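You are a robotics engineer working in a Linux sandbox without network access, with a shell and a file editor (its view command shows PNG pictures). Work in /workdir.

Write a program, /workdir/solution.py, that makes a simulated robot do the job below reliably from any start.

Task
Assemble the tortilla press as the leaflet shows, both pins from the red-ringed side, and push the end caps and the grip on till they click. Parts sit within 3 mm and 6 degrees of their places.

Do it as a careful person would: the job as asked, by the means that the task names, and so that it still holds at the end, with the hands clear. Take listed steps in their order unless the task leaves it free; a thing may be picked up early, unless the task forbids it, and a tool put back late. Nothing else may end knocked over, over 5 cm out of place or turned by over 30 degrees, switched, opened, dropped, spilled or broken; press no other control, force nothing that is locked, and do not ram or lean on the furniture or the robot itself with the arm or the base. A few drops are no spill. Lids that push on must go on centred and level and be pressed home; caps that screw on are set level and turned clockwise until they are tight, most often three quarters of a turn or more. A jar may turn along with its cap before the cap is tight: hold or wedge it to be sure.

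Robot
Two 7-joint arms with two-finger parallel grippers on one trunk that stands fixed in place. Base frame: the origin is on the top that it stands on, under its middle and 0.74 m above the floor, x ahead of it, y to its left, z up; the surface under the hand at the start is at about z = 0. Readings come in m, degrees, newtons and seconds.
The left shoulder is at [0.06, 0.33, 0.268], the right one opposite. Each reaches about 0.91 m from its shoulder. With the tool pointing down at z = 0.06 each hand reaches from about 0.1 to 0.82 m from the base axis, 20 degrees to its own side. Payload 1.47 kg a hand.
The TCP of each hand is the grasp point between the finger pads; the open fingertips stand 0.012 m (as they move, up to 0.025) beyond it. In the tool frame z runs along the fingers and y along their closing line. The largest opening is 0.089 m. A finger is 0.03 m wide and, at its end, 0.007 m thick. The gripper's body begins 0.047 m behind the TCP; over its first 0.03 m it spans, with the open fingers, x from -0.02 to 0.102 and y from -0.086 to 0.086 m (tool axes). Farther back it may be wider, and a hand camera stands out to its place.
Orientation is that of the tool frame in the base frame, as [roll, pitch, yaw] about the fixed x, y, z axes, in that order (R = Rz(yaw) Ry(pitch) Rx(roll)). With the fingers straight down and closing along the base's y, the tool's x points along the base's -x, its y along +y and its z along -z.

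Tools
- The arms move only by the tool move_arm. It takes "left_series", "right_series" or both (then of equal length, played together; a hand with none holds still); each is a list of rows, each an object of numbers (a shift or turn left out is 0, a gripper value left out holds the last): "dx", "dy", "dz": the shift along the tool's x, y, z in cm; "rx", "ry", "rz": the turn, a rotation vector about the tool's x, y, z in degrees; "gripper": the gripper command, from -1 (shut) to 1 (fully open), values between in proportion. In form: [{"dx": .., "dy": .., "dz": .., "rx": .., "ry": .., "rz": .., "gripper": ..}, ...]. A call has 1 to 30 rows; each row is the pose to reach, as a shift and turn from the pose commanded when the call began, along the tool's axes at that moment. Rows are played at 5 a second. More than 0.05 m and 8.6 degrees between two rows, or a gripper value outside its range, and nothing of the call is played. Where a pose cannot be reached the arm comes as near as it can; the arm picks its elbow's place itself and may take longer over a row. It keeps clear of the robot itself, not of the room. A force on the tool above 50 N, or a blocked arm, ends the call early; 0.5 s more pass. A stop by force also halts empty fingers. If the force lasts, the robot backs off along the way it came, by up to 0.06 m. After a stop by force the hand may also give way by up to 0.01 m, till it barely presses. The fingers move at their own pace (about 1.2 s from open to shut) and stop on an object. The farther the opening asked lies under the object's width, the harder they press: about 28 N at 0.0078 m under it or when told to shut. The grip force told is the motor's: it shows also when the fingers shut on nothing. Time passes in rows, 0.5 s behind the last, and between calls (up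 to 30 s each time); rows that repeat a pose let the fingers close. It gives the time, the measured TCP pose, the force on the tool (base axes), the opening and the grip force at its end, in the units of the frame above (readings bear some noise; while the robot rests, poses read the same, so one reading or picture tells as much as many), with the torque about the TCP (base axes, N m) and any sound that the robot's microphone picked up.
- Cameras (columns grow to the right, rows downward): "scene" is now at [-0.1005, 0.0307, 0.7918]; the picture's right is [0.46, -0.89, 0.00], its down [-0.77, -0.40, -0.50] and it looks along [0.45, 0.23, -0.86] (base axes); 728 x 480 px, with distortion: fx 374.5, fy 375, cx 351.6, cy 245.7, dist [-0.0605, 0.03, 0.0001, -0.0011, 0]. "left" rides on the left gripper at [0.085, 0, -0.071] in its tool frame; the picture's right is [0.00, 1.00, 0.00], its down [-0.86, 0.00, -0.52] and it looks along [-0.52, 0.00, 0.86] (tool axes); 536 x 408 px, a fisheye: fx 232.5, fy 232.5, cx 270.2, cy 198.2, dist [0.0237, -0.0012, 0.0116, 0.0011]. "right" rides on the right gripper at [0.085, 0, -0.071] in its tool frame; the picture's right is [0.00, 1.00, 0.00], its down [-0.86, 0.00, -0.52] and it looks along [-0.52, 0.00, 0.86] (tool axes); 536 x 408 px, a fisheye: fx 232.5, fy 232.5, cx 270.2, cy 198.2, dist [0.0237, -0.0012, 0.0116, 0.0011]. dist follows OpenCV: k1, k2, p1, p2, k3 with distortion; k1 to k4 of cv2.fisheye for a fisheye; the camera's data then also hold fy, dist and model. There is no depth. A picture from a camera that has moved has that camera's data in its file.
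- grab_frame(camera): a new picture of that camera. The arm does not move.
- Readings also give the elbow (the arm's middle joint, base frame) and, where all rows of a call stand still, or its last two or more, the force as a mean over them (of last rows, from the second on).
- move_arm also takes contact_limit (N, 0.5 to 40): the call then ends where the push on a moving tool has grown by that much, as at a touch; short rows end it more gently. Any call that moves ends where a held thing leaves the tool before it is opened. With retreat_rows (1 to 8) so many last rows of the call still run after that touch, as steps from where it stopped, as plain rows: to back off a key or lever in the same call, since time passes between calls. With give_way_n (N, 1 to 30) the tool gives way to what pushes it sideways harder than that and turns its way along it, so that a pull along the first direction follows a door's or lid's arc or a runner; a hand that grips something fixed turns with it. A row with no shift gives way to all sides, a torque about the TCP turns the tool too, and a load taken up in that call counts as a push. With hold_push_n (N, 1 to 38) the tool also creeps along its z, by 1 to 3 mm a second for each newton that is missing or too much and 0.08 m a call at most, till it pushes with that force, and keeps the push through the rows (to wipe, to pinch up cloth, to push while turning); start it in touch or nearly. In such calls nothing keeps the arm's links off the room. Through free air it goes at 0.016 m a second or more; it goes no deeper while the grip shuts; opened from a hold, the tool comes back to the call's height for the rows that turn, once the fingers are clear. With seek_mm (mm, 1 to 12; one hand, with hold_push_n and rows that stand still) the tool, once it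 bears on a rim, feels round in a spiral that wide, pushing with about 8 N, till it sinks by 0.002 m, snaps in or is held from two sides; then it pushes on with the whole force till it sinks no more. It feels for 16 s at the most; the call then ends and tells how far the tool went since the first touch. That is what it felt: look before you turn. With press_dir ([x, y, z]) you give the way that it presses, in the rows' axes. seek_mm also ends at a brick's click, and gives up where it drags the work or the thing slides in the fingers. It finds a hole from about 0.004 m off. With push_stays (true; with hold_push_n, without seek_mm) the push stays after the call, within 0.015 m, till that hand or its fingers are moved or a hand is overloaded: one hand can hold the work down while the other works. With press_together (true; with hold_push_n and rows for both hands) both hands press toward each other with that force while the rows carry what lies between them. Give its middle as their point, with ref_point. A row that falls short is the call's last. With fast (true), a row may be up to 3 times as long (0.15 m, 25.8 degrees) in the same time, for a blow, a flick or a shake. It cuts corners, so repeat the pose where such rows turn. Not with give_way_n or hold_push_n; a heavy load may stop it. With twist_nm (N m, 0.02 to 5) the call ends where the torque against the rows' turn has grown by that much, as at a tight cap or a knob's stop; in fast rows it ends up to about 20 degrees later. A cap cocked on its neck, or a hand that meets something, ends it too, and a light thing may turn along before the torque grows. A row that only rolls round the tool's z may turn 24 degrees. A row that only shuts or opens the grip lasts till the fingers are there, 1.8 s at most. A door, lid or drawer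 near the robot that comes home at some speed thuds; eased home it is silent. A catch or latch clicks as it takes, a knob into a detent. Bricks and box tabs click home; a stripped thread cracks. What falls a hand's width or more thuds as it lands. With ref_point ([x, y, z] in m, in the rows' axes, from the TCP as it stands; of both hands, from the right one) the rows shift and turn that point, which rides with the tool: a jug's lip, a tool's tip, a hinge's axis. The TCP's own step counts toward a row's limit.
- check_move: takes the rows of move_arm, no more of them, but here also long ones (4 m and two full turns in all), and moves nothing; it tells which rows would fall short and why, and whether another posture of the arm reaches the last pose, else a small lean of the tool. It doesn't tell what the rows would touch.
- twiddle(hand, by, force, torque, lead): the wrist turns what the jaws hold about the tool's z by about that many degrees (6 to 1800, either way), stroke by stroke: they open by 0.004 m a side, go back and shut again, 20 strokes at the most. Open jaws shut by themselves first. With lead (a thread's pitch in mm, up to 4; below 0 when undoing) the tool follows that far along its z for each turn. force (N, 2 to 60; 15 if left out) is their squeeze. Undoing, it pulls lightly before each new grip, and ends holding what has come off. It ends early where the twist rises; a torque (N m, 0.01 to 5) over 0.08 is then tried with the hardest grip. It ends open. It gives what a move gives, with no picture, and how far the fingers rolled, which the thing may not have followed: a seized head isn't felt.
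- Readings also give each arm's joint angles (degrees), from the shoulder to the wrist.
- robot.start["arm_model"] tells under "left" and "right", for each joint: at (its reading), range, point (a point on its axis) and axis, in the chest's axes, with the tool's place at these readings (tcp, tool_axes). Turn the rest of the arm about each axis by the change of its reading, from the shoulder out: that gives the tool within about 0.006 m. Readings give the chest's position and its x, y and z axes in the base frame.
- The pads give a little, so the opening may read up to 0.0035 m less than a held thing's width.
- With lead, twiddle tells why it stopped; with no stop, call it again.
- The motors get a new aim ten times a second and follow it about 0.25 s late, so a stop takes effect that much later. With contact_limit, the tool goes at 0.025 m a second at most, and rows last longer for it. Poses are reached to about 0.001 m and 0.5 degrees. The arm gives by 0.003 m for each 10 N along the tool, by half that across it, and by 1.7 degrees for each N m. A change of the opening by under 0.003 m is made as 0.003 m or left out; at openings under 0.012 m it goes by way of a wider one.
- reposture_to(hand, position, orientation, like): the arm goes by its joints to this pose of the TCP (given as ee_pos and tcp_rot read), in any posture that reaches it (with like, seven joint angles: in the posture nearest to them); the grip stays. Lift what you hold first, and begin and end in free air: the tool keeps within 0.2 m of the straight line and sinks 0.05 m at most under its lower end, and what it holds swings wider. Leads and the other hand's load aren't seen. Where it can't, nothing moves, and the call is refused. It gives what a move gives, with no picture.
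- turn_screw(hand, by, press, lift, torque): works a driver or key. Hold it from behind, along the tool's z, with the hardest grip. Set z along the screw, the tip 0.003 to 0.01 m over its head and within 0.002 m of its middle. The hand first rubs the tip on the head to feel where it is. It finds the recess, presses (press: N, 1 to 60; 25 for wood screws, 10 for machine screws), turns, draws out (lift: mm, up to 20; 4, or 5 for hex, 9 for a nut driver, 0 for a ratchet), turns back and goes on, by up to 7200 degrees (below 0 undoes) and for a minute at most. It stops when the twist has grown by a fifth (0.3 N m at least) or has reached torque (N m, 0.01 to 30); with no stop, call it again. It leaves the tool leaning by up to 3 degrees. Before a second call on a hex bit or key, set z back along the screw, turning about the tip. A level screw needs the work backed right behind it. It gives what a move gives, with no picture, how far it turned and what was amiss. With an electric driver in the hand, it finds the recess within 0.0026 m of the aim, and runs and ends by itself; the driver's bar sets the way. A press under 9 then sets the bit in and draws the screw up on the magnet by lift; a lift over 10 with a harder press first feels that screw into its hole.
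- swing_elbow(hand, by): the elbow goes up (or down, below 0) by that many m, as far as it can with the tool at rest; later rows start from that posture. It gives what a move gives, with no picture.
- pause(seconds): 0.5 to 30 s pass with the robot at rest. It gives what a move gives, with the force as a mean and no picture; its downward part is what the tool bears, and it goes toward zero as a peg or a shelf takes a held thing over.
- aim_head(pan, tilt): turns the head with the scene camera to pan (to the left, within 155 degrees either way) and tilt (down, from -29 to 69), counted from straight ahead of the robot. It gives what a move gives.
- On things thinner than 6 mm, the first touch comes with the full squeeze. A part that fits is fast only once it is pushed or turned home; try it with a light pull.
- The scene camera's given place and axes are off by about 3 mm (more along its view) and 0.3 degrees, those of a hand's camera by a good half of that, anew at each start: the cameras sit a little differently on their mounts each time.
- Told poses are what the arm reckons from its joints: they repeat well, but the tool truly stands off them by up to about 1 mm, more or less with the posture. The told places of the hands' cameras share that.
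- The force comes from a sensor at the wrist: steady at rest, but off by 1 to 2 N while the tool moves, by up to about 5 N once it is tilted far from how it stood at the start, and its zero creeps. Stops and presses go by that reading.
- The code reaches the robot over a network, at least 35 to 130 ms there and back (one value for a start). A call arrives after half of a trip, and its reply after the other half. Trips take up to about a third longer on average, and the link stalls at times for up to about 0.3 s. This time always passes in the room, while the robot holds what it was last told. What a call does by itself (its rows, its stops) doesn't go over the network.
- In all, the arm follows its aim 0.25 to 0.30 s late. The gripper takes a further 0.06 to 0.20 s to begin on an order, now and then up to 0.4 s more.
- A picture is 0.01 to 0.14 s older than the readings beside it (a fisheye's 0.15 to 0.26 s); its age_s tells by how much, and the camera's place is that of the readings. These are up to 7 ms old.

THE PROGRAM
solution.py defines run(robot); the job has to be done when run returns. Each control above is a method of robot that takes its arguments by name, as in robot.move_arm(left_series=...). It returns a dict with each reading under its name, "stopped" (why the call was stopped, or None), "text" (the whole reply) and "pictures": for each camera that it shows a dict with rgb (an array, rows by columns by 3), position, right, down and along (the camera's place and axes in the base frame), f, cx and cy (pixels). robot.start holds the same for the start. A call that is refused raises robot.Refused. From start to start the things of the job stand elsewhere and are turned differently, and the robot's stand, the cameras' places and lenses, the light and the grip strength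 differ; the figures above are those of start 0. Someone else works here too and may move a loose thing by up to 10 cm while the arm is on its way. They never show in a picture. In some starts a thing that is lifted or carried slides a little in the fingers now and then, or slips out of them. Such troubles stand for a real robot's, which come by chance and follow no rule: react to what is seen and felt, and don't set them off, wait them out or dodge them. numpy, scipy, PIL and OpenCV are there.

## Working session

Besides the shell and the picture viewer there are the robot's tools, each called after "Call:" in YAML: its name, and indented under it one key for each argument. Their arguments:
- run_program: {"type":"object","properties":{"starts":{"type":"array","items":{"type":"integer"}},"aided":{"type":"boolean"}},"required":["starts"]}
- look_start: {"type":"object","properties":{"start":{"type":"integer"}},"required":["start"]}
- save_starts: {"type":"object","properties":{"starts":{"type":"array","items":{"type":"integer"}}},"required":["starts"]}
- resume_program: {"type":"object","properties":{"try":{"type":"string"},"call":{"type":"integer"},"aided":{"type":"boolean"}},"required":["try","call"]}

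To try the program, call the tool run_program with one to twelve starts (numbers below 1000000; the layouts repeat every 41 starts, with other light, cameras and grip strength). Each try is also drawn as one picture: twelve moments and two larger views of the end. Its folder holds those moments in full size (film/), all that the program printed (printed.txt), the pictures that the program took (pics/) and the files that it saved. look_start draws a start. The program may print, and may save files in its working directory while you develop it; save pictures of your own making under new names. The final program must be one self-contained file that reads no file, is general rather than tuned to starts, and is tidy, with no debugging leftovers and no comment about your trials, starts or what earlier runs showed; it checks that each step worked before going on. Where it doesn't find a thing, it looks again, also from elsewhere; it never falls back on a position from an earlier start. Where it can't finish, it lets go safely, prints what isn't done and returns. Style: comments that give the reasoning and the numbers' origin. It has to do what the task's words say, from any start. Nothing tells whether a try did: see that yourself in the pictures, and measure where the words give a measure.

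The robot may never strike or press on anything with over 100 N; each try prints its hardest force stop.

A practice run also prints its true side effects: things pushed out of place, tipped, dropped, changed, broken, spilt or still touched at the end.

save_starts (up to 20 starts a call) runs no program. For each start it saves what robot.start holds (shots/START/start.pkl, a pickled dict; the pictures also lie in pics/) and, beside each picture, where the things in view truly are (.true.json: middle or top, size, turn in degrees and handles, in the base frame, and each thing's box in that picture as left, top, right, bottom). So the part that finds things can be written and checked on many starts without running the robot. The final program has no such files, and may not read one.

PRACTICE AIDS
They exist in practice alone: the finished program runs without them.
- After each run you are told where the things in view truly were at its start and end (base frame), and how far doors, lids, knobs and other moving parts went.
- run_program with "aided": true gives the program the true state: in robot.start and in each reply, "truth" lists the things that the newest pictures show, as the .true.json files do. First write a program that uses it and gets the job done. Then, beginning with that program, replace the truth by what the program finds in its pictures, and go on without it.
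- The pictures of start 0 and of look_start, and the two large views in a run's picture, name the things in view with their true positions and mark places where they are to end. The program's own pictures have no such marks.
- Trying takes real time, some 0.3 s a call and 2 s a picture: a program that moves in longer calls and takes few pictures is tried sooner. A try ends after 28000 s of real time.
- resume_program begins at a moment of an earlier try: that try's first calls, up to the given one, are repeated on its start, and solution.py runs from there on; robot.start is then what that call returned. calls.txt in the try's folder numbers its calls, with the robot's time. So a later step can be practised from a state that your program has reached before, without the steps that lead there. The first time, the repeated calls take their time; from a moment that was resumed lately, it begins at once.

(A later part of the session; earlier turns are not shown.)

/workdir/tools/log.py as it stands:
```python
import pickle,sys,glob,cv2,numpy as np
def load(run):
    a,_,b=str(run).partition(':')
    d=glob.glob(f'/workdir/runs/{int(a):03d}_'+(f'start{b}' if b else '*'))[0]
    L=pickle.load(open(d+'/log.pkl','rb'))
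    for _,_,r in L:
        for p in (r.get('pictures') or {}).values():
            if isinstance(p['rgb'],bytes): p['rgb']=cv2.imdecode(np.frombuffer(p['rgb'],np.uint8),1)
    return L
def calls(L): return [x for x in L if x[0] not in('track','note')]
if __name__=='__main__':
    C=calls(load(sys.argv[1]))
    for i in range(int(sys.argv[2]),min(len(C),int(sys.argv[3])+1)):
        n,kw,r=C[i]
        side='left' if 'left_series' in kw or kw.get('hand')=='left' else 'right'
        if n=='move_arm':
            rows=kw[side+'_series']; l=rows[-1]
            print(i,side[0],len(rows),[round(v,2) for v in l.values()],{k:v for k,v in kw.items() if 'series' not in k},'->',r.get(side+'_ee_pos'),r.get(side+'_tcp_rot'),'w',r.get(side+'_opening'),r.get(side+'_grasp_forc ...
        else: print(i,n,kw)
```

```bash
cd /workdir && export OMP_NUM_THREADS=1 OPENBLAS_NUM_THREADS=1 && sed -n 345,400p runs/027_start68/trace.txt | cut -c1-200; cat tools/held.py; cat tools/show.py; cat src/j_sight.py
```

```text
   lowered to 10.1
   #435 t=675.5 l lim=10 F=[-0.5, 0.3, -0.5] w=0.012 
Mishap: the lever stopped above its seat
#435 t=675.5 recover 
#436 t=676.5 lay left
   #440 track lever held True 0.84/0.84/0.86 n=94 d=(0.0 0.1 0.2 | 0.1 0.0 -0.2)
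   #441 t=685.3 l lim=4 F=[-0.3, 0.3, -0.6] w=0.012 TOUCH
   #442 t=686.7 l lim=4 F=[-0.4, 0.1, -0.4] w=0.012 TOUCH
   lowered to 6.5
#444 t=689.3 pick lever left lean 0 at (632.9 376.4 8.0 | 0.0 0.0 -136.3)
   #446 track lever True 0.95/0.95/0.95 n=169 d=(-1.4 1.4 0.0 | 0.0 0.0 0.4)
   #447 t=693.9 l lim=6 F=[-0.3, 0.1, 0.5] w=0.0264 
#450 t=697.5 present left
   #454 track lever held True 0.68/0.68/0.74 n=99 d=(0.9 -1.0 -4.9 | -4.5 -0.0 -0.5)
   #454 track base True 0.83/0.83/0.83 n=191 d=(0.1 -0.2 -0.1 | 0.0 0.0 -0.2)
   #455 t=705.0 l lim=5 F=[-0.5, 0.0, -0.7] w=0.012 
   #456 track lever held True 0.69/0.69/0.69 n=98 d=(0.1 0.0 -0.2 | -0.1 -0.0 -0.0)
   #456 track base True 0.89/0.89/0.89 n=197 d=(0.1 0.5 0.1 | 0.0 0.0 0.0)
   #457 t=706.7 l lim=5 F=[-0.7, 0.0, -0.8] w=0.012 
   #458 t=708.5 l lim=4 F=[-0.5, 0.3, -0.5] w=0.012 TOUCH
   #459 t=709.8 l lim=4 F=[-0.5, -0.1, -0.7] w=0.012 TOUCH
   lowered to 6.7
   #460 t=711.6 l lim=10 F=[-0.5, 0.0, -0.7] w=0.012 
   #461 track lever held True 0.68/0.68/0.68 n=98 d=(0.0 0.2 -0.3 | -0.1 -0.0 0.0)
   #461 track base True 0.89/0.89/0.89 n=197 d=(-0.1 0.1 0.0 | 0.0 0.0 -0.0)
   #462 t=713.4 l lim=5 F=[-0.4, 0.2, -0.7] w=0.012 
   #463 t=715.0 l lim=4 F=[-0.5, 0.2, -0.9] w=0.012 TOUCH
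   #464 t=716.1 l lim=4 F=[-0.6, 0.1, -0.6] w=0.012 TOUCH
   lowered to 10.3
   #465 t=717.8 l lim=10 F=[-0.5, 0.2, -0.8] w=0.012 
   #466 track lever held True 0.66/0.66/0.66 n=98 d=(-0.0 -0.4 0.1 | 0.1 0.0 -0.0)
   #466 track base True 0.88/0.88/0.88 n=207 d=(0.0 -0.0 0.0 | 0.0 0.0 0.0)
   #467 t=719.5 l lim=5 F=[-0.3, 0.1, -0.7] w=0.012 
   #468 track lever held True 0.62/0.62/0.62 n=106 d=(-0.2 -0.2 -0.1 | 0.0 0.0 0.3)
   #468 track base True 0.89/0.90/0.90 n=204 d=(-0.1 0.1 0.0 | 0.0 0.0 -0.1)
   #469 t=721.4 l lim=5 F=[-0.5, 0.1, -0.7] w=0.012 
   #470 t=723.2 l lim=4 F=[-0.3, 0.6, -0.9] w=0.012 TOUCH
   #471 t=724.5 l lim=4 F=[0.0, 0.3, -0.8] w=0.012 TOUCH
   lowered to 6.2
   #472 t=726.3 l lim=10 F=[-0.5, 0.1, -0.9] w=0.012 
Mishap: the lever stopped above its seat
#472 t=726.3 recover 
#473 t=727.3 present left
   #475 track lever held True 0.66/0.66/0.66 n=103 d=(-0.0 0.1 -0.1 | -0.1 -0.0 0.0)
   #475 track base True 0.89/0.89/0.89 n=183 d=(0.3 -0.2 -0.0 | 0.0 0.0 0.1)
   #476 t=730.3 l lim=5 F=[-0.4, 0.1, -0.5] w=0.012 
   #477 track lever held True 0.59/0.59/0.60 n=100 d=(-0.0 0.0 -0.1 | -0.0 0.0 0.1)
   #477 track base True 0.90/0.91/0.91 n=191 d=(0.1 -0.2 -0.0 | 0.0 0.0 -0.0)
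   #478 t=732.1 l lim=5 F=[-0.6, 0.3, -0.7] w=0.012 
   #479 t=734.0 l lim=4 F=[-0.4, 0.2, -0.5] w=0.012 TOUCH
   #480 t=735.8 l lim=4 F=[-0.3, 0.2, -0.7] w=0.012 TOUCH
   lowered to 2.0
   #483 track base True 0.89/0.89/0.88 n=220 d=(-0.5 0.1 -0.0 | 0.0 0.0 -0.0)
   #483 track lever True 0.66/0.70/0.70 n=174 d=(-0.6 2.2 -0.1 | 0.0 0.0 0.1)
   seated lever True (-0.6 2.2 -0.1 | 0.0 0.0 0.1)
   seated lever True (-0.6 2.2 -0.1 | 0.0 0.0 0.1)
"""held.py RUN: estimate vs truth for held things"""
import sys,glob; sys.path.insert(0,'/workdir/tools')
from show import *
NAME={'pin':'press pin','cap':'end cap','grip':'lever grip','lever':'press lever','plate':'pressing plate','liner':'press liner','base':'tortilla press base'}
CEN={'pin':(-21.5,0,0),'cap':(-9,0,0),'grip':(-37.4,0,0),'lever':(0,-113,0),'plate':(0,-20,13),'liner':(16.5,0,11),'base':(0,0,36)}
def truth_of(r,name,near):
    T=r.get('truth'); T=T['things'] if isinstance(T,dict) else T
    c=[t for t in T or [] if t['name']==NAME[name]]
    return min(c,key=lambda t:np.linalg.norm(np.array(t['centre'])-near)) if c else None
if __name__=='__main__':
  for d in sorted(glob.glob(f'/workdir/runs/{int(sys.argv[1]):03d}_*')):
    st=d.split('start')[-1]; L=load(f'{sys.argv[1]}:{st}'); C=calls(L); last=None
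    for x in L:
        if x[0]=='track' and x[1]['held']:
            t=x[1]; n=t['name']; c=np.array(CEN[n])*MM
            tr=truth_of(C[t['n']][2],n,apply(t['after'],c))
            if tr is None: continue
            e0,e1=[(np.array(tr['centre'])-apply(t[k],c))@t[k][:3,:3]*1000 for k in ('before','after')]
            if np.abs(np.r_[e0,e1]).max()>float(sys.argv[2]) or tr['tilt'] not in (0,90):
                pitch=Rotation.from_matrix(t['after'][:3,:3]).as_euler('xyz',True)
                print(st,t['n'],n,t['ok'],np.round(t['scores'],2),'true-before',e0.round(1),'true-after',e1.round(1),'tilt',tr['tilt'],'est',pitch[:2].round(1))
"""show.py RUN[:start] focusname zoom n n ... : overlay of the tracked things at these calls"""
import sys,glob; sys.path.insert(0,'/workdir/tools')
from log import *
for f in sorted(glob.glob('/workdir/src/*.py')): exec(open(f).read())
SH={k.name:k.shape for k in (BASES,LINERS,PLATES,LEVERS,PINS,CAPS,GRIPS)}
def panel(L,n,focus,half,size=420,draw=True,at=None):
    C=calls(L); data=list(C[n][2]['pictures'].values())[-1]
    tr=[x[1] for x in L if x[0]=='track' and x[1]['n']==n]
    pic=Picture(data,tr[0]['frame'] if tr else None)
    f=[t for t in tr if t['name']==focus]
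    c=pic.project(apply(f[-1]['after'],at if at is not None else (SH[focus].low+SH[focus].high)/2)) if f else np.array([pic.width/2,pic.height/2])
    if not f: half=max(half,204)
    z=size/(2*half); M=np.array([[z,0,-z*(c[0]-half)],[0,z,-z*(c[1]-half)]])
    im=cv2.warpAffine(pic.rgb,M,(size,size),flags=cv2.INTER_CUBIC)
    for t in tr if draw else []:
        e=Edges(pic,SH[t['name']],t['after'],2)
        for u in e.pixels@M[:,:2].T+M[:,2]: cv2.circle(im,(int(round(u[0])),int(round(u[1]))),1,(0,255,0) if t['name']==focus else (0,160,255),-1)
    cv2.putText(im,str(n),(5,18),0,0.6,(255,255,0),2)
    return im
if __name__=='__main__':
    L=load(sys.argv[1]); ims=[panel(L,int(n.strip('r')),sys.argv[2],float(sys.argv[3]),draw='r' not in n) for n in sys.argv[4:]]
    while len(ims)%3 and len(ims)>3: ims.append(0*ims[0])
    cv2.imwrite('/tmp/show.png',np.vstack([np.hstack(ims[i:i+3]) for i in range(0,len(ims),3)])[...,::-1])


# ----------------------------------------------------------------------------
# Looking: finding the things, and measuring them again before each use
# ----------------------------------------------------------------------------

# The share of a thing's edges that must show where they should: to find it, and to know it again.
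# Plain parts show nearly all of theirs; on the base, metal often stands against metal.
FOUND = {BASES: 0.45, PLATES: 0.6, LINERS: 0.75, LEVERS: 0.6, GRIPS: 0.75, PINS: 0.6, CAPS: 0.75}
KNOWN = {BASES: 0.45, PLATES: 0.6, LINERS: 0.7, LEVERS: 0.4, GRIPS: 0.7, PINS: 0.6, CAPS: 0.78}


class Sight:
    def __init__(self, link, room, arms):
        self.link, self.room, self.arms = link, room, arms
        self.mounts = {side: np.eye(4) for side in arms}
        self.finger_views = {side: [] for side in arms}

    def look(self, camera):
        """A picture with its camera's true place, and with the robot's own body masked out.
        Its `near` twin is for what the hand holds, which nothing but that hand can hide."""
        data = self.link.call("grab_frame", camera=camera)["pictures"][camera]
        picture = Picture(data)
        if camera in self.arms:
            self.arms[camera].pose = picture.frame @ inv(CAMERA)
            self.calibrate(self.arms[camera], data)
            picture.frame = picture.frame @ self.mounts[camera]
            picture.cover(apply(self.arms[camera].pose, piece) for piece in hand_outline(self.arms[camera].opening))
        picture.near = copy.copy(picture)
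        for arm in self.arms.values():
            middles, radii = arm.posture.balls()
            first = -6 if arm.side == camera else 0
            picture.cover_balls(middles[0, first:], radii[first:])
            picture.cover(apply(shift(*SHOULDER[arm.side][:2]), solid.corners) for solid in COLUMN.solids)
        picture.cover(solid.corners for solid in POLE.solids)
        return picture

    def calibrate(self, arm, data):
        """The cameras sit up to 3 mm off on their mounts. The open fingers show by how much."""
        views, nominal = self.finger_views[arm.side], pose(CAMERA[:3, 3])
        if arm.opening > OPEN - 0.5 * MM and len(views) < 5:
            views.append(Picture(data, CAMERA))
            seen = Fit(FINGER_EDGES, nominal, views, (2, 2, 2, 0.17, 0.17, 0.17), 16).pose
            self.mounts[arm.side] = inv(CAMERA) @ nominal @ inv(seen) @ CAMERA

    def look_round(self):
        pictures = []
        for pan in (-45, 0, 45):
            self.link.call("aim_head", pan=pan, tilt=60)
            pictures.append(self.look("scene"))
        return pictures

    def view(self, points, normal, height):
        """Takes a hand that holds nothing large to where it sees the most of a face at these points, and looks."""
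        options, aim = [], points.mean(0) * (1, 1, 0) + height * UP
        offsets = np.linspace(-1, 1, 5) * (0.08 + height)
        # The hands stay ahead of the robot's feet; between these and the camera's pole it is too tight.
        aim[0] = max(aim[0], 0.1)
        poses = np.array([upright(aim + (x, y, 0), yaw) for x in offsets for y in offsets for yaw in range(0, 360, 30)
                          if aim[0] + x >= 0.1])
        for side, arm in self.arms.items():
            if arm.gripping and (arm.load is None or arm.load.kind in (LINERS, PLATES)):
                continue
            lens, posture, gain = copy.copy(self.finger_views[side][0]), Posture(side, poses), []
            lens.cover(hand_outline(OPEN))
            for T in poses:
                lens.frame = T @ CAMERA
                shown = lens.shows(lens.project(points), border=40) & ~POLE.hides(lens.frame[:3, 3], points)
                gain.append(np.mean(np.sqrt(lens.density(points, normal)) * shown))
            cost = (self.room.strain(side, poses, OPEN) + np.abs(posture.roll - arm.posture.roll[0]) / 400
                    + np.linalg.norm(poses[:, :3, 3] - arm.pose[:3, 3], axis=1) - 25 * (height + 0.07) * np.array(gain))
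            if arm.other.gripping:
                cost += 2
                cost[apart(posture.balls(), arm.other.posture.balls())[:, 0] < 0.04] = np.inf
            options += [(c, side, T) for c, T, g in zip(cost, poses, gain) if np.isfinite(c) and g > 0]
        for _ in range(4):
            if not options:
                break
            _, side, T = min(options, key=lambda option: option[0])
            with contextlib.suppress(Mishap):
                self.arms[side].go(T, None if self.arms[side].gripping else OPEN)
                return self.look(side)
            options = [option for option in options if option[1] != side or gap(option[2], T)[0] > 0.02]
        return None

    def fill_in(self, pictures, sought=None):
        """Adds the hands' views of those stretches of the table that the pictures miss or show too small:
        of the wide ones, or, for a thing that is still sought, of every nook."""
        room, table = self.room, self.room.table
        points = Plan([], table.frame, table.half, 0.01).points
        wanted = np.min([np.linalg.norm((points - s)[..., :2], axis=-1) for s in SHOULDER.values()], 0) < 0.75
        if sought:
            screens = self.screens([sought])
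            wanted &= room.distance(points, [sought]) > 0.01
        else:
            screens = [(LEAFLET, room.leaflet.pose)]
            wanted &= room.distance(points, room.parts + [room.base, room.rest]) > 0.03
            wanted &= apply(inv(room.leaflet.pose), points)[..., 1] < 0
        for _ in range(8 if sought else 5):
            # A cap needs some 6 pixels across to be noticed.
            wanted &= Plan(pictures, table.frame, table.half, 0.01, screens).density < 0.08
            if not ndimage.binary_erosion(wanted, np.ones((1, 1) if sought else (3, 3))).any():
                break
            unseen = ndimage.gaussian_filter(wanted.astype(float), 5) * wanted
            near = wanted & (np.linalg.norm(points - points.reshape(-1, 3)[unseen.argmax()], axis=-1) < 0.15)
            pictures = pictures + list(filter(None, [self.view(points[near][::3], UP, 0.2)]))
            wanted &= ~near
        return pictures

    def survey(self):
        room = self.room
        pictures = [self.look(side) for side in self.arms] + self.look_round()
        room.table = Table(pictures)
        room.leaflet.put(find_leaflet(pictures, room.table).pose)
        room.table.face(room.leaflet.pose)
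        missing = self.search([room.base] + room.parts, self.fill_in(pictures))
        for thing in missing:
            self.find(thing)
        self.place_rest()

    def place_rest(self):
        """The rest, wood on wood, hardly shows. It stands under the shafts of the two pins, 59 mm apart."""
        a, b = (part for part in self.room.parts if part.kind is PINS)
        if a.carrier is b.carrier is None and abs(np.linalg.norm(a.middle - b.middle) - 0.059) < 0.01:
            yaw = heading(a.middle - b.middle) + 90
            yaw += 180 * (abs(wrap(yaw - yaw_of(a.pose + b.pose))) > 90)
            self.room.rest.put(flat(*(a.middle + b.middle)[:2] / 2, yaw) @ pose(-PINS.middle))

    def screens(self, but):
        return [(t.shape, t.pose) for t in self.room.things if t not in but and t is not self.room.rest]

    def search(self, things, pictures, around=None):
        """Looks for things all over the table, or within 0.14 m of a point. Gives those not found."""
        room, missing = self.room, list(things)
        frame, half = room.table.frame, room.table.half + 0.05
        if around is not None:
            frame, half = shift(*around[:2]), (0.3, 0.3)
        # The large things go first, to be masked out for the small ones. The three discs look alike
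        # from afar, so each disc goes to the thing whose edges it fits best.
        for kinds in ((BASES, PLATES, LINERS), (LEVERS,), (GRIPS,), (PINS,), (CAPS,)):
            offers, unknown = [], missing + [t for t in room.parts if t.carrier in missing]
            for kind in kinds:
                if any(thing.kind is kind for thing in missing):
                    plan = Plan(pictures, frame @ shift(z=kind.level), half, screens=self.screens(unknown))
                    allowed = np.minimum(room.table.inside(plan.points),
                                         LEAFLET.distance(apply(inv(room.leaflet.pose), plan.points), 0.05)) > 0.02
                    if around is not None:
                        allowed &= np.linalg.norm((plan.points - around)[..., :2], axis=-1) < 0.14
                    offers += self.offers(kind, plan, allowed, pictures, self.screens(unknown))
            taken = []
            for _, kind, T in sorted(offers, key=lambda offer: -offer[0]):
                thing = next((t for t in missing if t.kind is kind), None)
                if thing and all(np.linalg.norm(apply(T, kind.middle) - t.middle) > 0.6 * t.kind.size for t in taken):
                    thing.put(T)
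                    thing.inspected = kind in (LINERS, PLATES)
                    missing.remove(thing)
                    taken.append(thing)
        return missing

    def stances(self, kind, spot):
        """One view hardly tells a pin's height. It is on the rest, unless that is known to stand elsewhere."""
        rest = self.room.rest
        if kind is PINS and (rest.offset is None or np.linalg.norm(
                np.abs(apply(inv(rest.pose), spot))[:2] - (0.008, 0.029)) < 0.02):
            return [1]
        return range(len(kind.stances))

    def offers(self, kind, plan, allowed, pictures, screens):
        """Fits at the likeliest places. The footprint of a pin's head or a cap doesn't tell its direction. A pin's
        head fits either way round, so the amount of its matching edges decides, not their share."""
        def fitted(T):
            return Fit(kind.shape, T, [picture], (6, 6, 0, 0, 0, 10), 16 if riders else 8, screens,
                       level(T @ pose(kind.middle)), riders)

        merit = Fit.evidence if kind is PINS else lambda fit: fit.score
        riders = self.room.riders if kind is BASES else ()
        all_round = {PINS: range(0, 360, 8), CAPS: range(0, 360, 30)}.get(kind)
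        matches = plan.matches(kind.shape, kind.middle, kind.colour, allowed, 3, 360 if all_round else 6)
        for score, x, y, yaws in (match for match in matches if match[0] > 0.25):
            yaws = all_round or [*yaws[:3], yaws[0] + 180]
            if riders:
                # They blur the base's footprint, so turns close to its last one are tried too.
                yaws += [yaw_of(self.room.base.pose) + turned for turned in range(-20, 21, 10)]
            poses = [kind.lying(x, y, yaw, stance) for stance in self.stances(kind, (x, y, 0)) for yaw in yaws]
            picture = max(pictures, key=lambda p: Edges(p, kind.shape, poses[0], 1, screens).weight.sum())
            fit = max(map(fitted, poses), key=merit)
            fit = max(fit, fitted(kind.turned(fit.pose, 180)), key=merit)
            if fit.score > FOUND[kind]:
                yield score * fit.score, kind, fit.pose

    def search_near(self, thing, picture):
        """Whether the picture shows the thing near its last place. A large part may have fallen onto the press.
        As a hand goes on for a moment after a slip, that is tried within 6 cm and 15 degrees."""
        room, kind, around, yaw = self.room, thing.kind, thing.middle, yaw_of(thing.pose)
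        found = not self.search([thing], [picture], around)
        if kind not in LARGE or np.linalg.norm((around - room.base.middle)[:2]) > 0.3:
            return found

        def fitted(x, y, yaw, spread, reach):
            T = room.settled(thing, kind.lying(x, y, yaw))
            return Fit(kind.shape, T, [picture], spread, reach, self.screens([thing]), level(T @ pose(kind.middle)))

        if not found or gap(thing.pose, room.settled(thing, thing.pose))[0] > 0.002:
            offsets = np.arange(-0.06, 0.07, 0.02)
            fits = sorted((fitted(around[0] + x, around[1] + y, yaw + turned, (10, 10, 0, 0, 0, 8), 16)
                           for x in offsets for y in offsets for turned in (0, 15, -15)), key=Fit.evidence)
            best = max((fitted(*apply(fit.pose, kind.middle)[:2], yaw_of(fit.pose), (5, 5, 2, 2, 2, 4), 8)
                        for fit in fits[-12:]), key=Fit.evidence)
            if best.score > KNOWN[kind]:
                raised = apply(best.pose, kind.middle)[2] - kind.stances[0][2, 3]
                thing.put(best.pose, room.base if raised > 0.004 else None)
                return True
        return found

    def find(self, thing, picture=None):
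        """Finds a thing that isn't where it was: nearby first, then anywhere, from all sides."""
        thing.inspected = False
        if thing.offset is not None:
            if picture and not self.search([thing], [picture], thing.middle):
                return
            picture = self.view(thing.middle + 0.06 * ring("z", (0, 0, 0), 0, 1, 8), UP, 0.2)
            if picture and self.search_near(thing, picture):
                return
        pictures = self.fill_in(self.look_round())
        if self.search([thing], pictures) and self.search([thing], self.fill_in(pictures, thing)):
            raise Mishap(f"the {thing.name} is nowhere to be seen")

    def track(self, thing, picture, tight, loose, pivot=None, guesses=(), doubt=None):
        """Measures a thing again. It is taken to be within `tight` of its last pose, unless it fits clearly
        better within `loose`: one view can't tell all freedoms apart. Guesses (pose, reach, the gain that they
        need) are tried if both fit badly, or if that pose was a rough one. Tells whether the thing is there,
        or None if too little of its place shows or the score lies in the range of `doubt`."""
        screens, known = self.screens([thing]), KNOWN[thing.kind]
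        pivot = level(thing.pose @ pose(thing.kind.middle)) if pivot is None else pivot
        # Looking far for edges, a faint one may be taken over by a strong neighbour.
        near, far = (Fit(thing.shape, thing.pose, [picture], tight, reach, screens, pivot) for reach in (2, 6))
        best = far if far.score > near.score + 0.03 else near
        if best.count < 12:
            return None
        for T, reach, gain in itertools.chain([(thing.pose, 16, 0.05)], guesses):
            fit = Fit(thing.shape, T, [picture], loose, reach, screens, pivot)
            if fit.score > best.score + gain and fit.count > 0.5 * best.count:
                best = fit
            if best.score > known + 0.15 and thing.inspected:
                break
        if doubt and doubt[0] < best.score < doubt[1]:
            return None
        if best.score > known:
            thing.put(self.endwise(picture, best.pose, screens) if thing.kind is LEVERS else best.pose, thing.carrier)
        return bool(best.score > known)

    def endwise(self, picture, T, screens):
        """The lever's long edges fit anywhere along it, and the gleam on its eye can pass for the bar's end.
        So it is slid along with only the edges across it counting. To move it takes 2.5 more of their samples."""
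        def evidence(slid):
            edges = Edges(picture, LEVER, slid, 2, screens)
            crosswise = edges.weight * (np.abs(LEVER.tangents[edges.index, 1]) < 0.7)
            return crosswise @ (np.minimum(edges.pull(slid, 0.9)[2], 1) - 0.3)

        shifts = np.arange(-24, 25) * 0.75 * MM
        found = np.array([evidence(T @ shift(0, by)) for by in shifts])
        return T @ shift(0, shifts[found.argmax()]) if found.max() > found[22:27].max() + 2.5 else T

    def track_base(self, picture):
        """Once the plate hides most of the base, what lies on it helps to find it again."""
        base = self.room.base

        def guesses():
            yield Fit(BASE, base.pose, [picture], (8, 8, 0, 0, 0, 4), 16, self.screens(self.room.press),
                      riders=self.room.riders).pose, 8, 0.05
            for x, y, yaw in itertools.product((0, -0.006, 0.006), (0, -0.006, 0.006), (0, -2.5, 2.5)):
                yield base.pose @ flat(x, y, yaw), 4, 0.05

        # A plate held over it shades the few edges that still show, and the shadow's border may pass for one.
        # A base that has moved scores under 0.2.
        shaded = any(arm.load and arm.load.kind is PLATES for arm in self.arms.values())
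        found = self.track(base, picture, (1.5, 1.5, 0.3, 0, 0, 0.5), (8, 8, 0.3, 0, 0, 4), guesses=guesses(),
                           doubt=(0.3, 0.7) if shaded else None)
        # It stands on the table; its measured height only takes up the camera's own error.
        base.put(flat(*base.pose[:2, 3], yaw_of(base.pose), np.clip(base.pose[2, 3], -0.8 * MM, 0.8 * MM)))
        return found

    def track_load(self, arm, picture):
        """The jaws centre a part and square it, but between them its weight may make it sink and tip.
        A pin's or a cap's tipping hardly shows from above, so it is only believed on strong evidence."""
        part = arm.load
        pads = level(arm.pose @ shift(z=fingertip(arm.opening) - 0.008))
        guesses = ((pads @ shift(z=-sunk * MM) @ turn("y", tipped) @ inv(pads) @ part.pose, 8, 0.1)
                   for tipped in ([0] if part.kind is CAPS else (0, 7, -7, 14, -14, 22, -22, 32)) for sunk in (0, 6, 12))
        # Flat flanks lie truer in the pads than a picture can tell.
        askew = 0 if part.kind in (PLATES, LINERS) else 0.5
        return self.track(part, picture.near, (0.4, 0.3, 0.7, 0, 0.5, askew),
                          (1, 0.5, 6, 0, 1.5 if part.kind in (PINS, CAPS) else 6, 2 * askew), pads, guesses)

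    def hole(self, picture, T):
        """How much darker the middle of the end face at T is than its rim; None if it doesn't show."""
        inner, outer = (apply(T, np.vstack([ring("x", (0, 0, 0), 0, r, 12) for r in radii]) * MM)
                        for radii in ((1, 2.5), (7, 8)))
        if T[:3, 0] @ unit(picture.frame[:3, 3] - T[:3, 3]) < 0.35 or not picture.shows(picture.project(outer)).all():
            return None
        inner, outer = (np.median(picture.sample(picture.tones, picture.project(p))[:, 0]) for p in (inner, outer))
        return 1 - (inner + 3) / (outer + 3)

    def roundness(self, picture, T):
        """How much the tone varies across the lever where its spigot would be: on the flat bar it doesn't."""
        points = [[(x, y, 5.5) for x in range(-3, 4)] for y in range(-222, -181, 5)]
        tones = picture.sample(picture.tones, picture.project(apply(T, np.array(points) * MM)))
        return np.median(np.linalg.norm(tones.std(1), axis=-1)) / (tones[..., 0].mean() + 20)

    def open_end(self, part, picture):
        """Caps and the grip are alike at both ends but for the hole, and a cap is about as long as it is thick.
        So each end is looked at in turn, till the hole shows: its middle is 0.4 to 0.8 darker than its rim."""
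        def refit(T):
            return Fit(part.shape, T, [picture], (2, 2, 0, 0, 0, 4), 8, self.screens([part])).pose

        ends = [refit(part.kind.turned(part.pose, a)) for a in ((0, 180, 90, 270) if part.kind is CAPS else (0, 180))]
        darkness = [self.hole(picture, T) for T in ends]
        for k, T in enumerate(ends):
            if darkness[k] is None and max(d or 0 for d in darkness) < 0.45:
                picture = self.view(T[None, :3, 3], T[:3, 0], 0.07)
                if picture:
                    ends[k] = refit(T)
                    darkness[k] = self.hole(picture, ends[k])
        return ends[int(np.argmax([0.25 if d is None else d for d in darkness]))]

    def inspect(self, part):
        """A close look, which also tells which end is which."""
        for _ in range(3):
            picture = self.view(apply(part.pose, part.shape.hull), UP, 0.06 + 0.4 * np.ptp(part.shape.hull, axis=0).max())
            before = part.middle
            if picture is None or not self.search_near(part, picture):
                self.find(part)
                picture = None
            elif np.linalg.norm(part.middle - before) < 0.03:
                break
        if picture and part.kind in (CAPS, GRIPS):
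            part.put(self.open_end(part, picture))
        elif picture and part.kind is LEVERS and part.carrier is None:
            part.put(max((part.pose, LEVERS.turned(part.pose, 180)), key=lambda T: self.roundness(picture, T)))
        elif picture and part.kind is BASES:
            self.track_base(picture)
        elif part.kind is PINS:
            self.place_rest()
        part.inspected = True

    def review(self, spot):
        """Where a hand has met something, the things within its girth and a move's 10 cm are in doubt."""
        for thing in [self.room.base] + self.room.parts:
            if thing.carrier is None and thing.offset is not None:
                if thing.shape.distance(apply(inv(thing.pose), spot[None]), 0)[0] < 0.18:
                    thing.inspected = False
                    if thing.kind is not BASES:
                        self.inspect(thing)
```

```bash
cd /workdir && export OMP_NUM_THREADS=1 OPENBLAS_NUM_THREADS=1 && python3 tools/held.py 27 3 | grep -E "^(68|71|65)" | head -60; python3 tools/show.py 27:68 lever 204 339 339r 341 341r 383 398
```

```text
65 198 lever True [0.63 0.63 0.54] true-before [-0.6  0.7 -3.6] true-after [-0.7  0.5 -3.5] tilt 92 est [0.1 0.2]
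65 200 lever True [0.64 0.64 0.57] true-before [-0.4  0.1 -4.1] true-after [ -0.4 -12.7  -4. ] tilt 92 est [0.2 0.1]
65 202 lever True [0.64 0.64 0.67] true-before [ -0.3 -12.5  -3.7] true-after [ -0.2 -27.7  -3.6] tilt 92 est [ 0.1 -0.2]
65 204 lever True [0.64 0.64 0.66] true-before [  0.3 -28.3  -3.7] true-after [  0.3 -27.9  -3.6] tilt 92 est [-0.4  0.1]
65 209 lever True [0.64 0.64 0.59] true-before [ -0.4 -27.3  -3.5] true-after [ -0.3 -26.8  -3.5] tilt 92 est [-0.1  0.2]
65 223 lever True [0.51 0.51 0.44 0.52 0.26] true-before [ -0.3 -44.3  -0.9] true-after [  0.  -36.   -0.7] tilt 90 est [-0.1 -0.3]
65 225 lever True [0.54 0.55 0.54 0.57 0.25] true-before [ -0.2 -36.2  -0.3] true-after [ -0.1 -29.5  -0.2] tilt 90 est [0.4 0.1]
65 227 lever True [0.61 0.61 0.52] true-before [  0.4 -29.1  -0.1] true-after [  0.4 -26.3  -0.1] tilt 90 est [-0.3  0.1]
65 229 lever True [0.61 0.61 0.57] true-before [  0.3 -26.1  -0.8] true-after [  0.3 -24.   -0.5] tilt 90 est [-0.2  0.1]
65 247 lever True [0.81 0.81 0.81] true-before [-0.4  0.2 -0.6] true-after [-0.4  0.2 -0.5] tilt 89 est [-0.2 -0.2]
65 282 cap True [0.97 0.97 0.98] true-before [-0.9  0.6 -0.1] true-after [-0.7  0.6 -0.2] tilt 91 est [0.1 0.2]
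65 284 cap True [0.96 0.96 0.98] true-before [-1.   1.4  0.2] true-after [-0.9  1.4  0.3] tilt 91 est [-0.2 -0.1]
65 315 grip True [0.99 0.99 1.  ] true-before [-0.2 -0.1 -1.8] true-after [ 0.2 -0.2 -1.8] tilt 85 est [0.1 0.5]
65 317 grip True [1. 1. 1.] true-before [ 1.2 -0.5 -1.6] true-after [ 1.3 -0.5 -1.5] tilt 86 est [-0.1 -0. ]
65 326 grip True [1. 1. 1.] true-before [ 0.7 -0.2 -1.3] true-after [ 0.8 -0.2 -1.2] tilt 86 est [-0.1  0.2]
68 50 liner True [0.96 0.97 0.97] true-before [-0.  -0.5 -3.9] true-after [-0.4 -0.5 -0.6] tilt 2 est [-0.2 -1.3]
68 52 liner True [0.96 0.96 0.96] true-before [-0.6 -0.2 -0.7] true-after [-0.8 -0.3 -0.4] tilt 1 est [-0.1 -0.3]
68 151 cap True [0.97 0.97 0.98] true-before [ 1.2 -0.4  0.9] true-after [ 1.2 -0.4  1.3] tilt 91 est [0.2 0.2]
68 153 cap True [0.96 0.96 0.97] true-before [ 0.5 -0.5  0.7] true-after [ 0.5 -0.4  0.8] tilt 91 est [-0.2 -0.3]
68 164 cap True [0.98 0.99 0.99] true-before [ 1.2 -0.4  1.4] true-after [ 1.2 -0.4  1.4] tilt 88 est [-0.  3.]
68 216 cap True [0.99 0.99 0.99] true-before [ 0.  -0.1  0.3] true-after [ 0.1 -0.1  0.4] tilt 87 est [-0.   3.1]
68 256 cap True [0.97 0.97 1.  ] true-before [-0.6  0.1  0.9] true-after [-0.3  0.1  0.2] tilt 86 est [-0.1 -0.3]
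68 258 cap True [0.99 0.99 0.99] true-before [-0.2 -0.4 -0.2] true-after [-0.1 -0.4 -0.2] tilt 86 est [0.  0.1]
68 269 cap True [1. 1. 1.] true-before [-0.1  0.1  0. ] true-after [-0.   0.1 -0. ] tilt 83 est [-0.3  2.8]
68 287 pin True [0.86 0.86 0.91] true-before [ 0.1 -0.2 -0.3] true-after [-0.5 -0.2  0.8] tilt 89 est [-0.3  0.6]
68 310 cap True [1. 1. 1.] true-before [-0.3 -0.1  0.8] true-after [-0.1 -0.1  0.5] tilt 87 est [0.  0.2]
68 312 cap True [1. 1. 1.] true-before [ 0.8 -0.3  1. ] true-after [ 0.8 -0.3  1. ] tilt 87 est [ 0.  -0.3]
68 341 lever True [0.65 0.65 0.65] true-before [ 0.   0.4 -2. ] true-after [-0.3  0.3 -2.1] tilt 96 est [-0.3 -0.2]
68 346 lever True [0.63 0.62 0.65] true-before [-0.2  0.1 -1.4] true-after [ 0.1 -0.  -1.4] tilt 96 est [0.3 0.2]
68 351 lever True [0.64 0.64 0.64] true-before [ 0.2 -0.1 -2.6] true-after [ 0.1 -0.  -2.7] tilt 96 est [-0.1 -0.2]
68 353 lever True [0.68 0.68 0.68] true-before [-0.9  0.3 -1.8] true-after [-0.7  0.3 -1.8] tilt 96 est [0.1 0.3]
68 360 lever True [0.65 0.65 0.66] true-before [ 0.   0.6 -2.7] true-after [-0.1  0.6 -2.7] tilt 97 est [0.7 0.2]
68 362 lever True [0.63 0.63 0.62] true-before [ 0.1  0.6 -2. ] true-after [-0.1  0.6 -2. ] tilt 96 est [ 0.2 -0.3]
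68 367 lever True [0.62 0.62 0.61] true-before [-0.4 -0.1 -1.6] true-after [-0.6 -0.1 -1.6] tilt 96 est [-0.2 -0.3]
68 372 lever True [0.62 0.62 0.64] true-before [-1.   0.1 -2.2] true-after [-0.9  0.2 -2.2] tilt 96 est [0.  0.2]
68 374 lever True [0.66 0.67 0.68] true-before [-1.   0.4 -2.3] true-after [-0.6  0.4 -2.4] tilt 96 est [ 0.1 -0.3]
68 383 lever True [0.88 0.88 0.9 ] true-before [-0.   0.7 -2.6] true-after [ 0.1  0.7 -2.6] tilt 96 est [ 0.6 -0.3]
68 398 lever True [0.62 0.62 0.69] true-before [-0.7 -1.1  0.8] true-after [-0.5 -0.7 -4.8] tilt 90 est [-2.6 -0. ]
68 400 lever True [0.63 0.64 0.64] true-before [ 0.1 -0.7 -4.8] true-after [-0.  -0.7 -4.8] tilt 92 est [-0.4 -0.1]
68 405 lever True [0.68 0.69 0.68] true-before [-0.5 -0.9 -4.6] true-after [-0.5 -1.  -4.7] tilt 91 est [-0.2 -0.1]
68 410 lever True [0.59 0.59 0.59] true-before [-0.6 -1.  -6.8] true-after [-0.7 -0.4 -6.8] tilt 95 est [ 0.7 -0.1]
68 412 lever True [0.63 0.63 0.64] true-before [-0.6 -0.5 -5.9] true-after [-0.2 -0.3 -6. ] tilt 95 est [0.4 0.4]
68 419 lever True [0.59 0.59 0.59] true-before [ 0.1 -0.7 -8.4] true-after [-0.  -0.7 -8.4] tilt 95 est [ 0. -0.]
68 421 lever True [0.58 0.58 0.64] true-before [-0.3  0.2 -8.3] true-after [-1.1  0.8 -7.3] tilt 95 est [-0.8 -0. ]
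68 426 lever True [0.64 0.64 0.65] true-before [-1.   0.4 -6.1] true-after [-1.1 -0.1 -6.2] tilt 94 est [ 0.2 -0. ]
68 431 lever True [0.61 0.62 0.62] true-before [-1.2  0.2 -7.2] true-after [-1.1  0.5 -7.3] tilt 96 est [-0.1 -0. ]
68 440 lever True [0.84 0.84 0.86] true-before [-1.4  0.2 -6.5] true-after [-0.9  0.  -6.5] tilt 94 est [-0.3  0. ]
68 454 lever True [0.68 0.68 0.74] true-before [-0.2 -0.4  0.3] true-after [-0.1  0.6 -3.5] tilt 90 est [-4.5 -0. ]
68 456 lever True [0.69 0.69 0.69] true-before [ 0.2  0.  -3.5] true-after [ 0.2 -0.  -3.4] tilt 94 est [-0.4 -0.1]
68 461 lever True [0.68 0.68 0.68] true-before [-0.2  0.3 -3. ] true-after [-0.3  0.1 -3.1] tilt 94 est [-0.4 -0.1]
68 466 lever True [0.66 0.66 0.66] true-before [-0.3  0.2 -3.9] true-after [-0.3  0.6 -3.9] tilt 96 est [ 0.1 -0.1]
68 468 lever True [0.62 0.62 0.62] true-before [-0.3  0.1 -4.1] true-after [-0.8  0.3 -4. ] tilt 96 est [ 0.1 -0. ]
68 475 lever True [0.66 0.66 0.66] true-before [-0.8 -0.1 -3.8] true-after [-0.8 -0.2 -3.8] tilt 96 est [0.3 0.1]
68 477 lever True [0.59 0.59 0.6 ] true-before [-0.8  0.8 -3.1] true-after [-0.9  0.8 -3.1] tilt 96 est [0.2 0.1]
68 514 cap True [1. 1. 1.] true-before [ 0.3 -0.5  0.7] true-after [ 0.2 -0.5  1. ] tilt 89 est [0.2 0.1]
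68 516 cap True [1. 1. 1.] true-before [ 0.6 -0.   0.9] true-after [ 0.6 -0.   1. ] tilt 89 est [0.2 0.1]
68 543 grip True [0.99 0.99 0.99] true-before [-0.4 -0.3 -0.8] true-after [-0.6 -0.1 -0.3] tilt 89 est [-0.   0.1]
68 545 grip True [0.97 0.97 0.98] true-before [-0.7  0.3 -0.4] true-after [-0.7  0.3 -0.4] tilt 89 est [-0.1 -0.2]
68 554 grip True [0.98 0.98 0.98] true-before [ 0.3  0.1 -0.5] true-after [ 0.3  0.1 -0.4] tilt 89 est [-0.1  0.4]
71 48 liner True [0.81 0.81 0.82 0.82 0.24] true-before [-0.4  0.5 -0.4] true-after [-0.5  0.5 -0.6] tilt 1 est [0.3 0. ]
```

View /tmp/show.png

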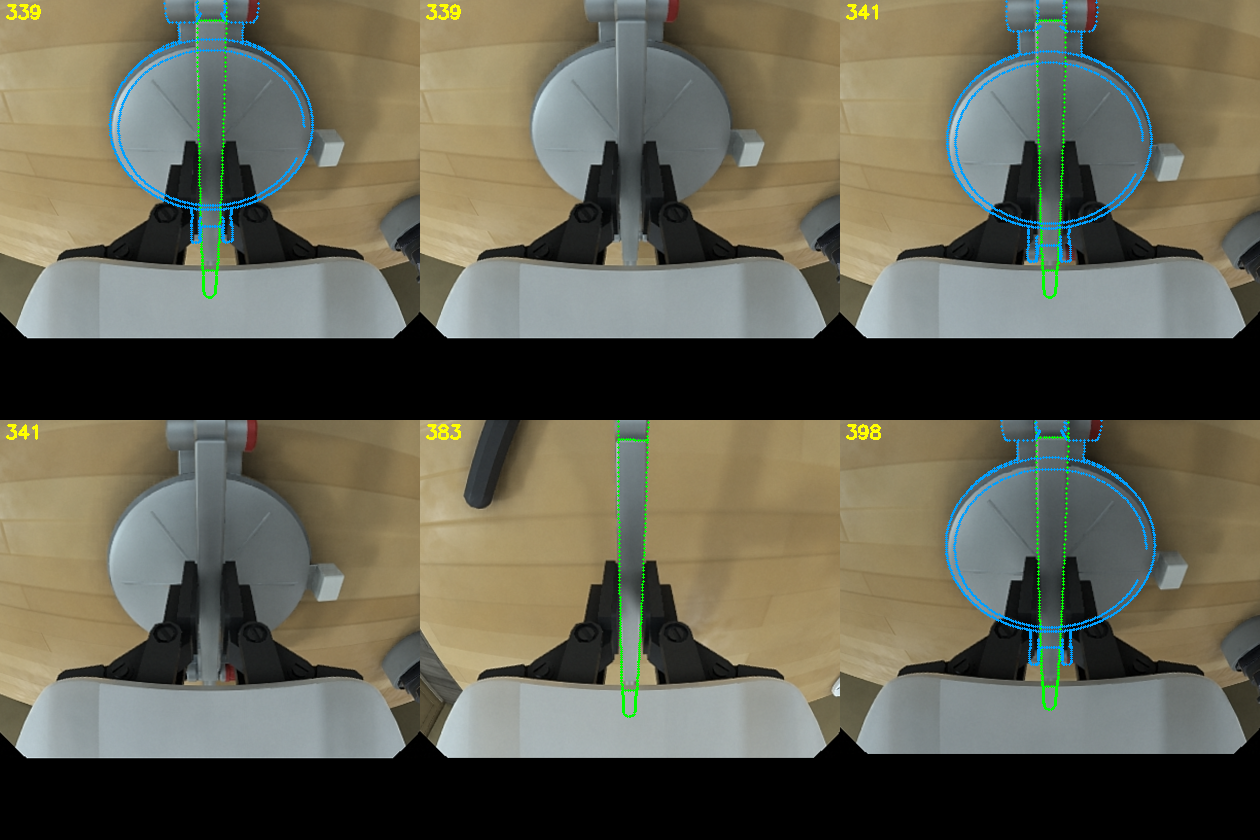

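```bash
cd /workdir && export OMP_NUM_THREADS=1 OPENBLAS_NUM_THREADS=1 && grep -n -E "lever|Mishap|lowered" runs/027_start65/trace.txt | cut -c1-170 | head -60; python3 tools/show.py 27:65 lever 240 198 200 200r 202 223 247
```

```text
1:   #19 search base(299.3 244.5 0.0 | 0.0 0.0 -90.2); liner(282.8 36.2 0.0 | 0.0 0.0 175.8); plate(375.4 461.2 0.0 | 0.0 0.0 -85.3); lever(455.5 618.1 8.0 | 0.0 0.0 -90.
18:   lowered to 0.4
33:   lowered to -0.7
38:#61 t=101.2 inspect lever
39:   #64 search lever(458.9 621.1 8.0 | 0.0 0.0 -90.1)
66:Mishap: the plate slipped out of the fingers
84:   lowered to -0.3
126:#186 t=325.4 pick lever left lean 0 at (458.9 621.1 8.0 | 0.0 0.0 -90.1)
127:   #190 track lever True 0.93/0.93/0.93 n=169 d=(1.0 -0.3 0.0 | 0.0 0.0 -0.1)
130:   #198 track lever held True 0.63/0.63/0.54 n=112 d=(0.1 0.2 -0.0 | 0.1 -0.0 -0.0)
133:   #200 track lever held True 0.64/0.64/0.57 n=110 d=(-0.0 12.8 0.1 | 0.1 0.0 0.0)
136:   #202 track lever held True 0.64/0.64/0.67 n=125 d=(0.0 15.2 0.3 | 0.1 0.0 -0.0)
139:   #204 track lever held True 0.64/0.64/0.66 n=135 d=(0.0 -0.4 -0.8 | -0.3 -0.0 -0.0)
144:   lowered to 3.9
146:   #209 track lever held True 0.64/0.64/0.59 n=136 d=(0.2 -0.6 -1.1 | -0.4 -0.0 -0.1)
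150:   lowered to 2.7
152:   #214 track lever True 0.60/0.65/0.69 n=188 d=(-3.2 18.1 -0.2 | 0.0 0.0 1.0)
153:   seated lever False (-3.2 18.1 -0.2 | 0.0 0.0 1.0)
154:Mishap: the lever isn't quite in its place
156:#214 t=367.6 pick lever left lean 0 at (472.9 87.5 62.0 | 0.0 0.0 -91.2)
157:   #216 track lever True 0.67/0.67/0.67 n=164 d=(0.3 0.7 0.0 | 0.0 0.0 -0.1)
161:   #223 track lever held True 0.51/0.51/0.44/0.52/0.26 n=58 d=(-0.1 -8.4 -0.0 | 0.1 0.0 -0.1)
164:   #225 track lever held True 0.54/0.55/0.54/0.57/0.25 n=50 d=(0.0 -6.8 0.1 | 0.0 -0.0 -0.1)
167:   #227 track lever held True 0.61/0.61/0.52 n=92 d=(0.1 -2.8 -0.4 | -0.1 -0.0 -0.0)
170:   #229 track lever held True 0.61/0.61/0.57 n=90 d=(-0.0 -2.1 -0.3 | 0.0 0.0 -0.0)
174:   lowered to 0.2
176:   #234 track lever True 0.65/0.65/0.69 n=150 d=(-0.9 -13.5 -0.1 | 0.0 0.0 0.6)
177:   seated lever False (-0.9 -13.5 -0.1 | 0.0 0.0 0.6)
178:Mishap: the lever isn't quite in its place
180:#234 t=393.2 pick lever left lean 0 at (441.1 86.2 62.2 | 0.0 0.0 -91.6)
181:   #236 track lever True 0.76/0.75/0.76 n=169 d=(-0.1 -11.1 0.0 | 0.0 0.0 -0.0)
182:   #238 track lever True 0.81/0.81/0.81 n=171 d=(-0.4 -0.3 0.0 | 0.0 0.0 0.0)
186:   #245 track lever held True 0.80/0.80/0.80 n=116 d=(0.1 0.1 0.0 | 0.1 -0.0 -0.1)
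189:   #247 track lever held True 0.81/0.81/0.81 n=116 d=(-0.0 0.0 0.1 | 0.1 0.0 -0.0)
193:   lowered to 0.4
195:   #252 track lever True 0.81/0.81/0.82 n=168 d=(-0.7 0.4 -0.4 | 0.0 0.0 0.3)
196:   seated lever True (-0.7 0.4 -0.4 | 0.0 0.0 0.3)
197:   seated lever True (-0.7 0.4 -0.4 | 0.0 0.0 0.3)
244:   #315 track lever True 0.40/0.40/0.47 n=88 d=(-2.1 -1.7 0.0 | 0.0 0.0 0.8)
248:   #317 track lever False 0.33/0.34/0.30 n=71 d=(0.0 0.0 0.0 | 0.0 0.0 0.0)
254:   #326 track lever False 0.31/0.32/0.30 n=72 d=(0.0 0.0 0.0 | 0.0 0.0 0.0)
```

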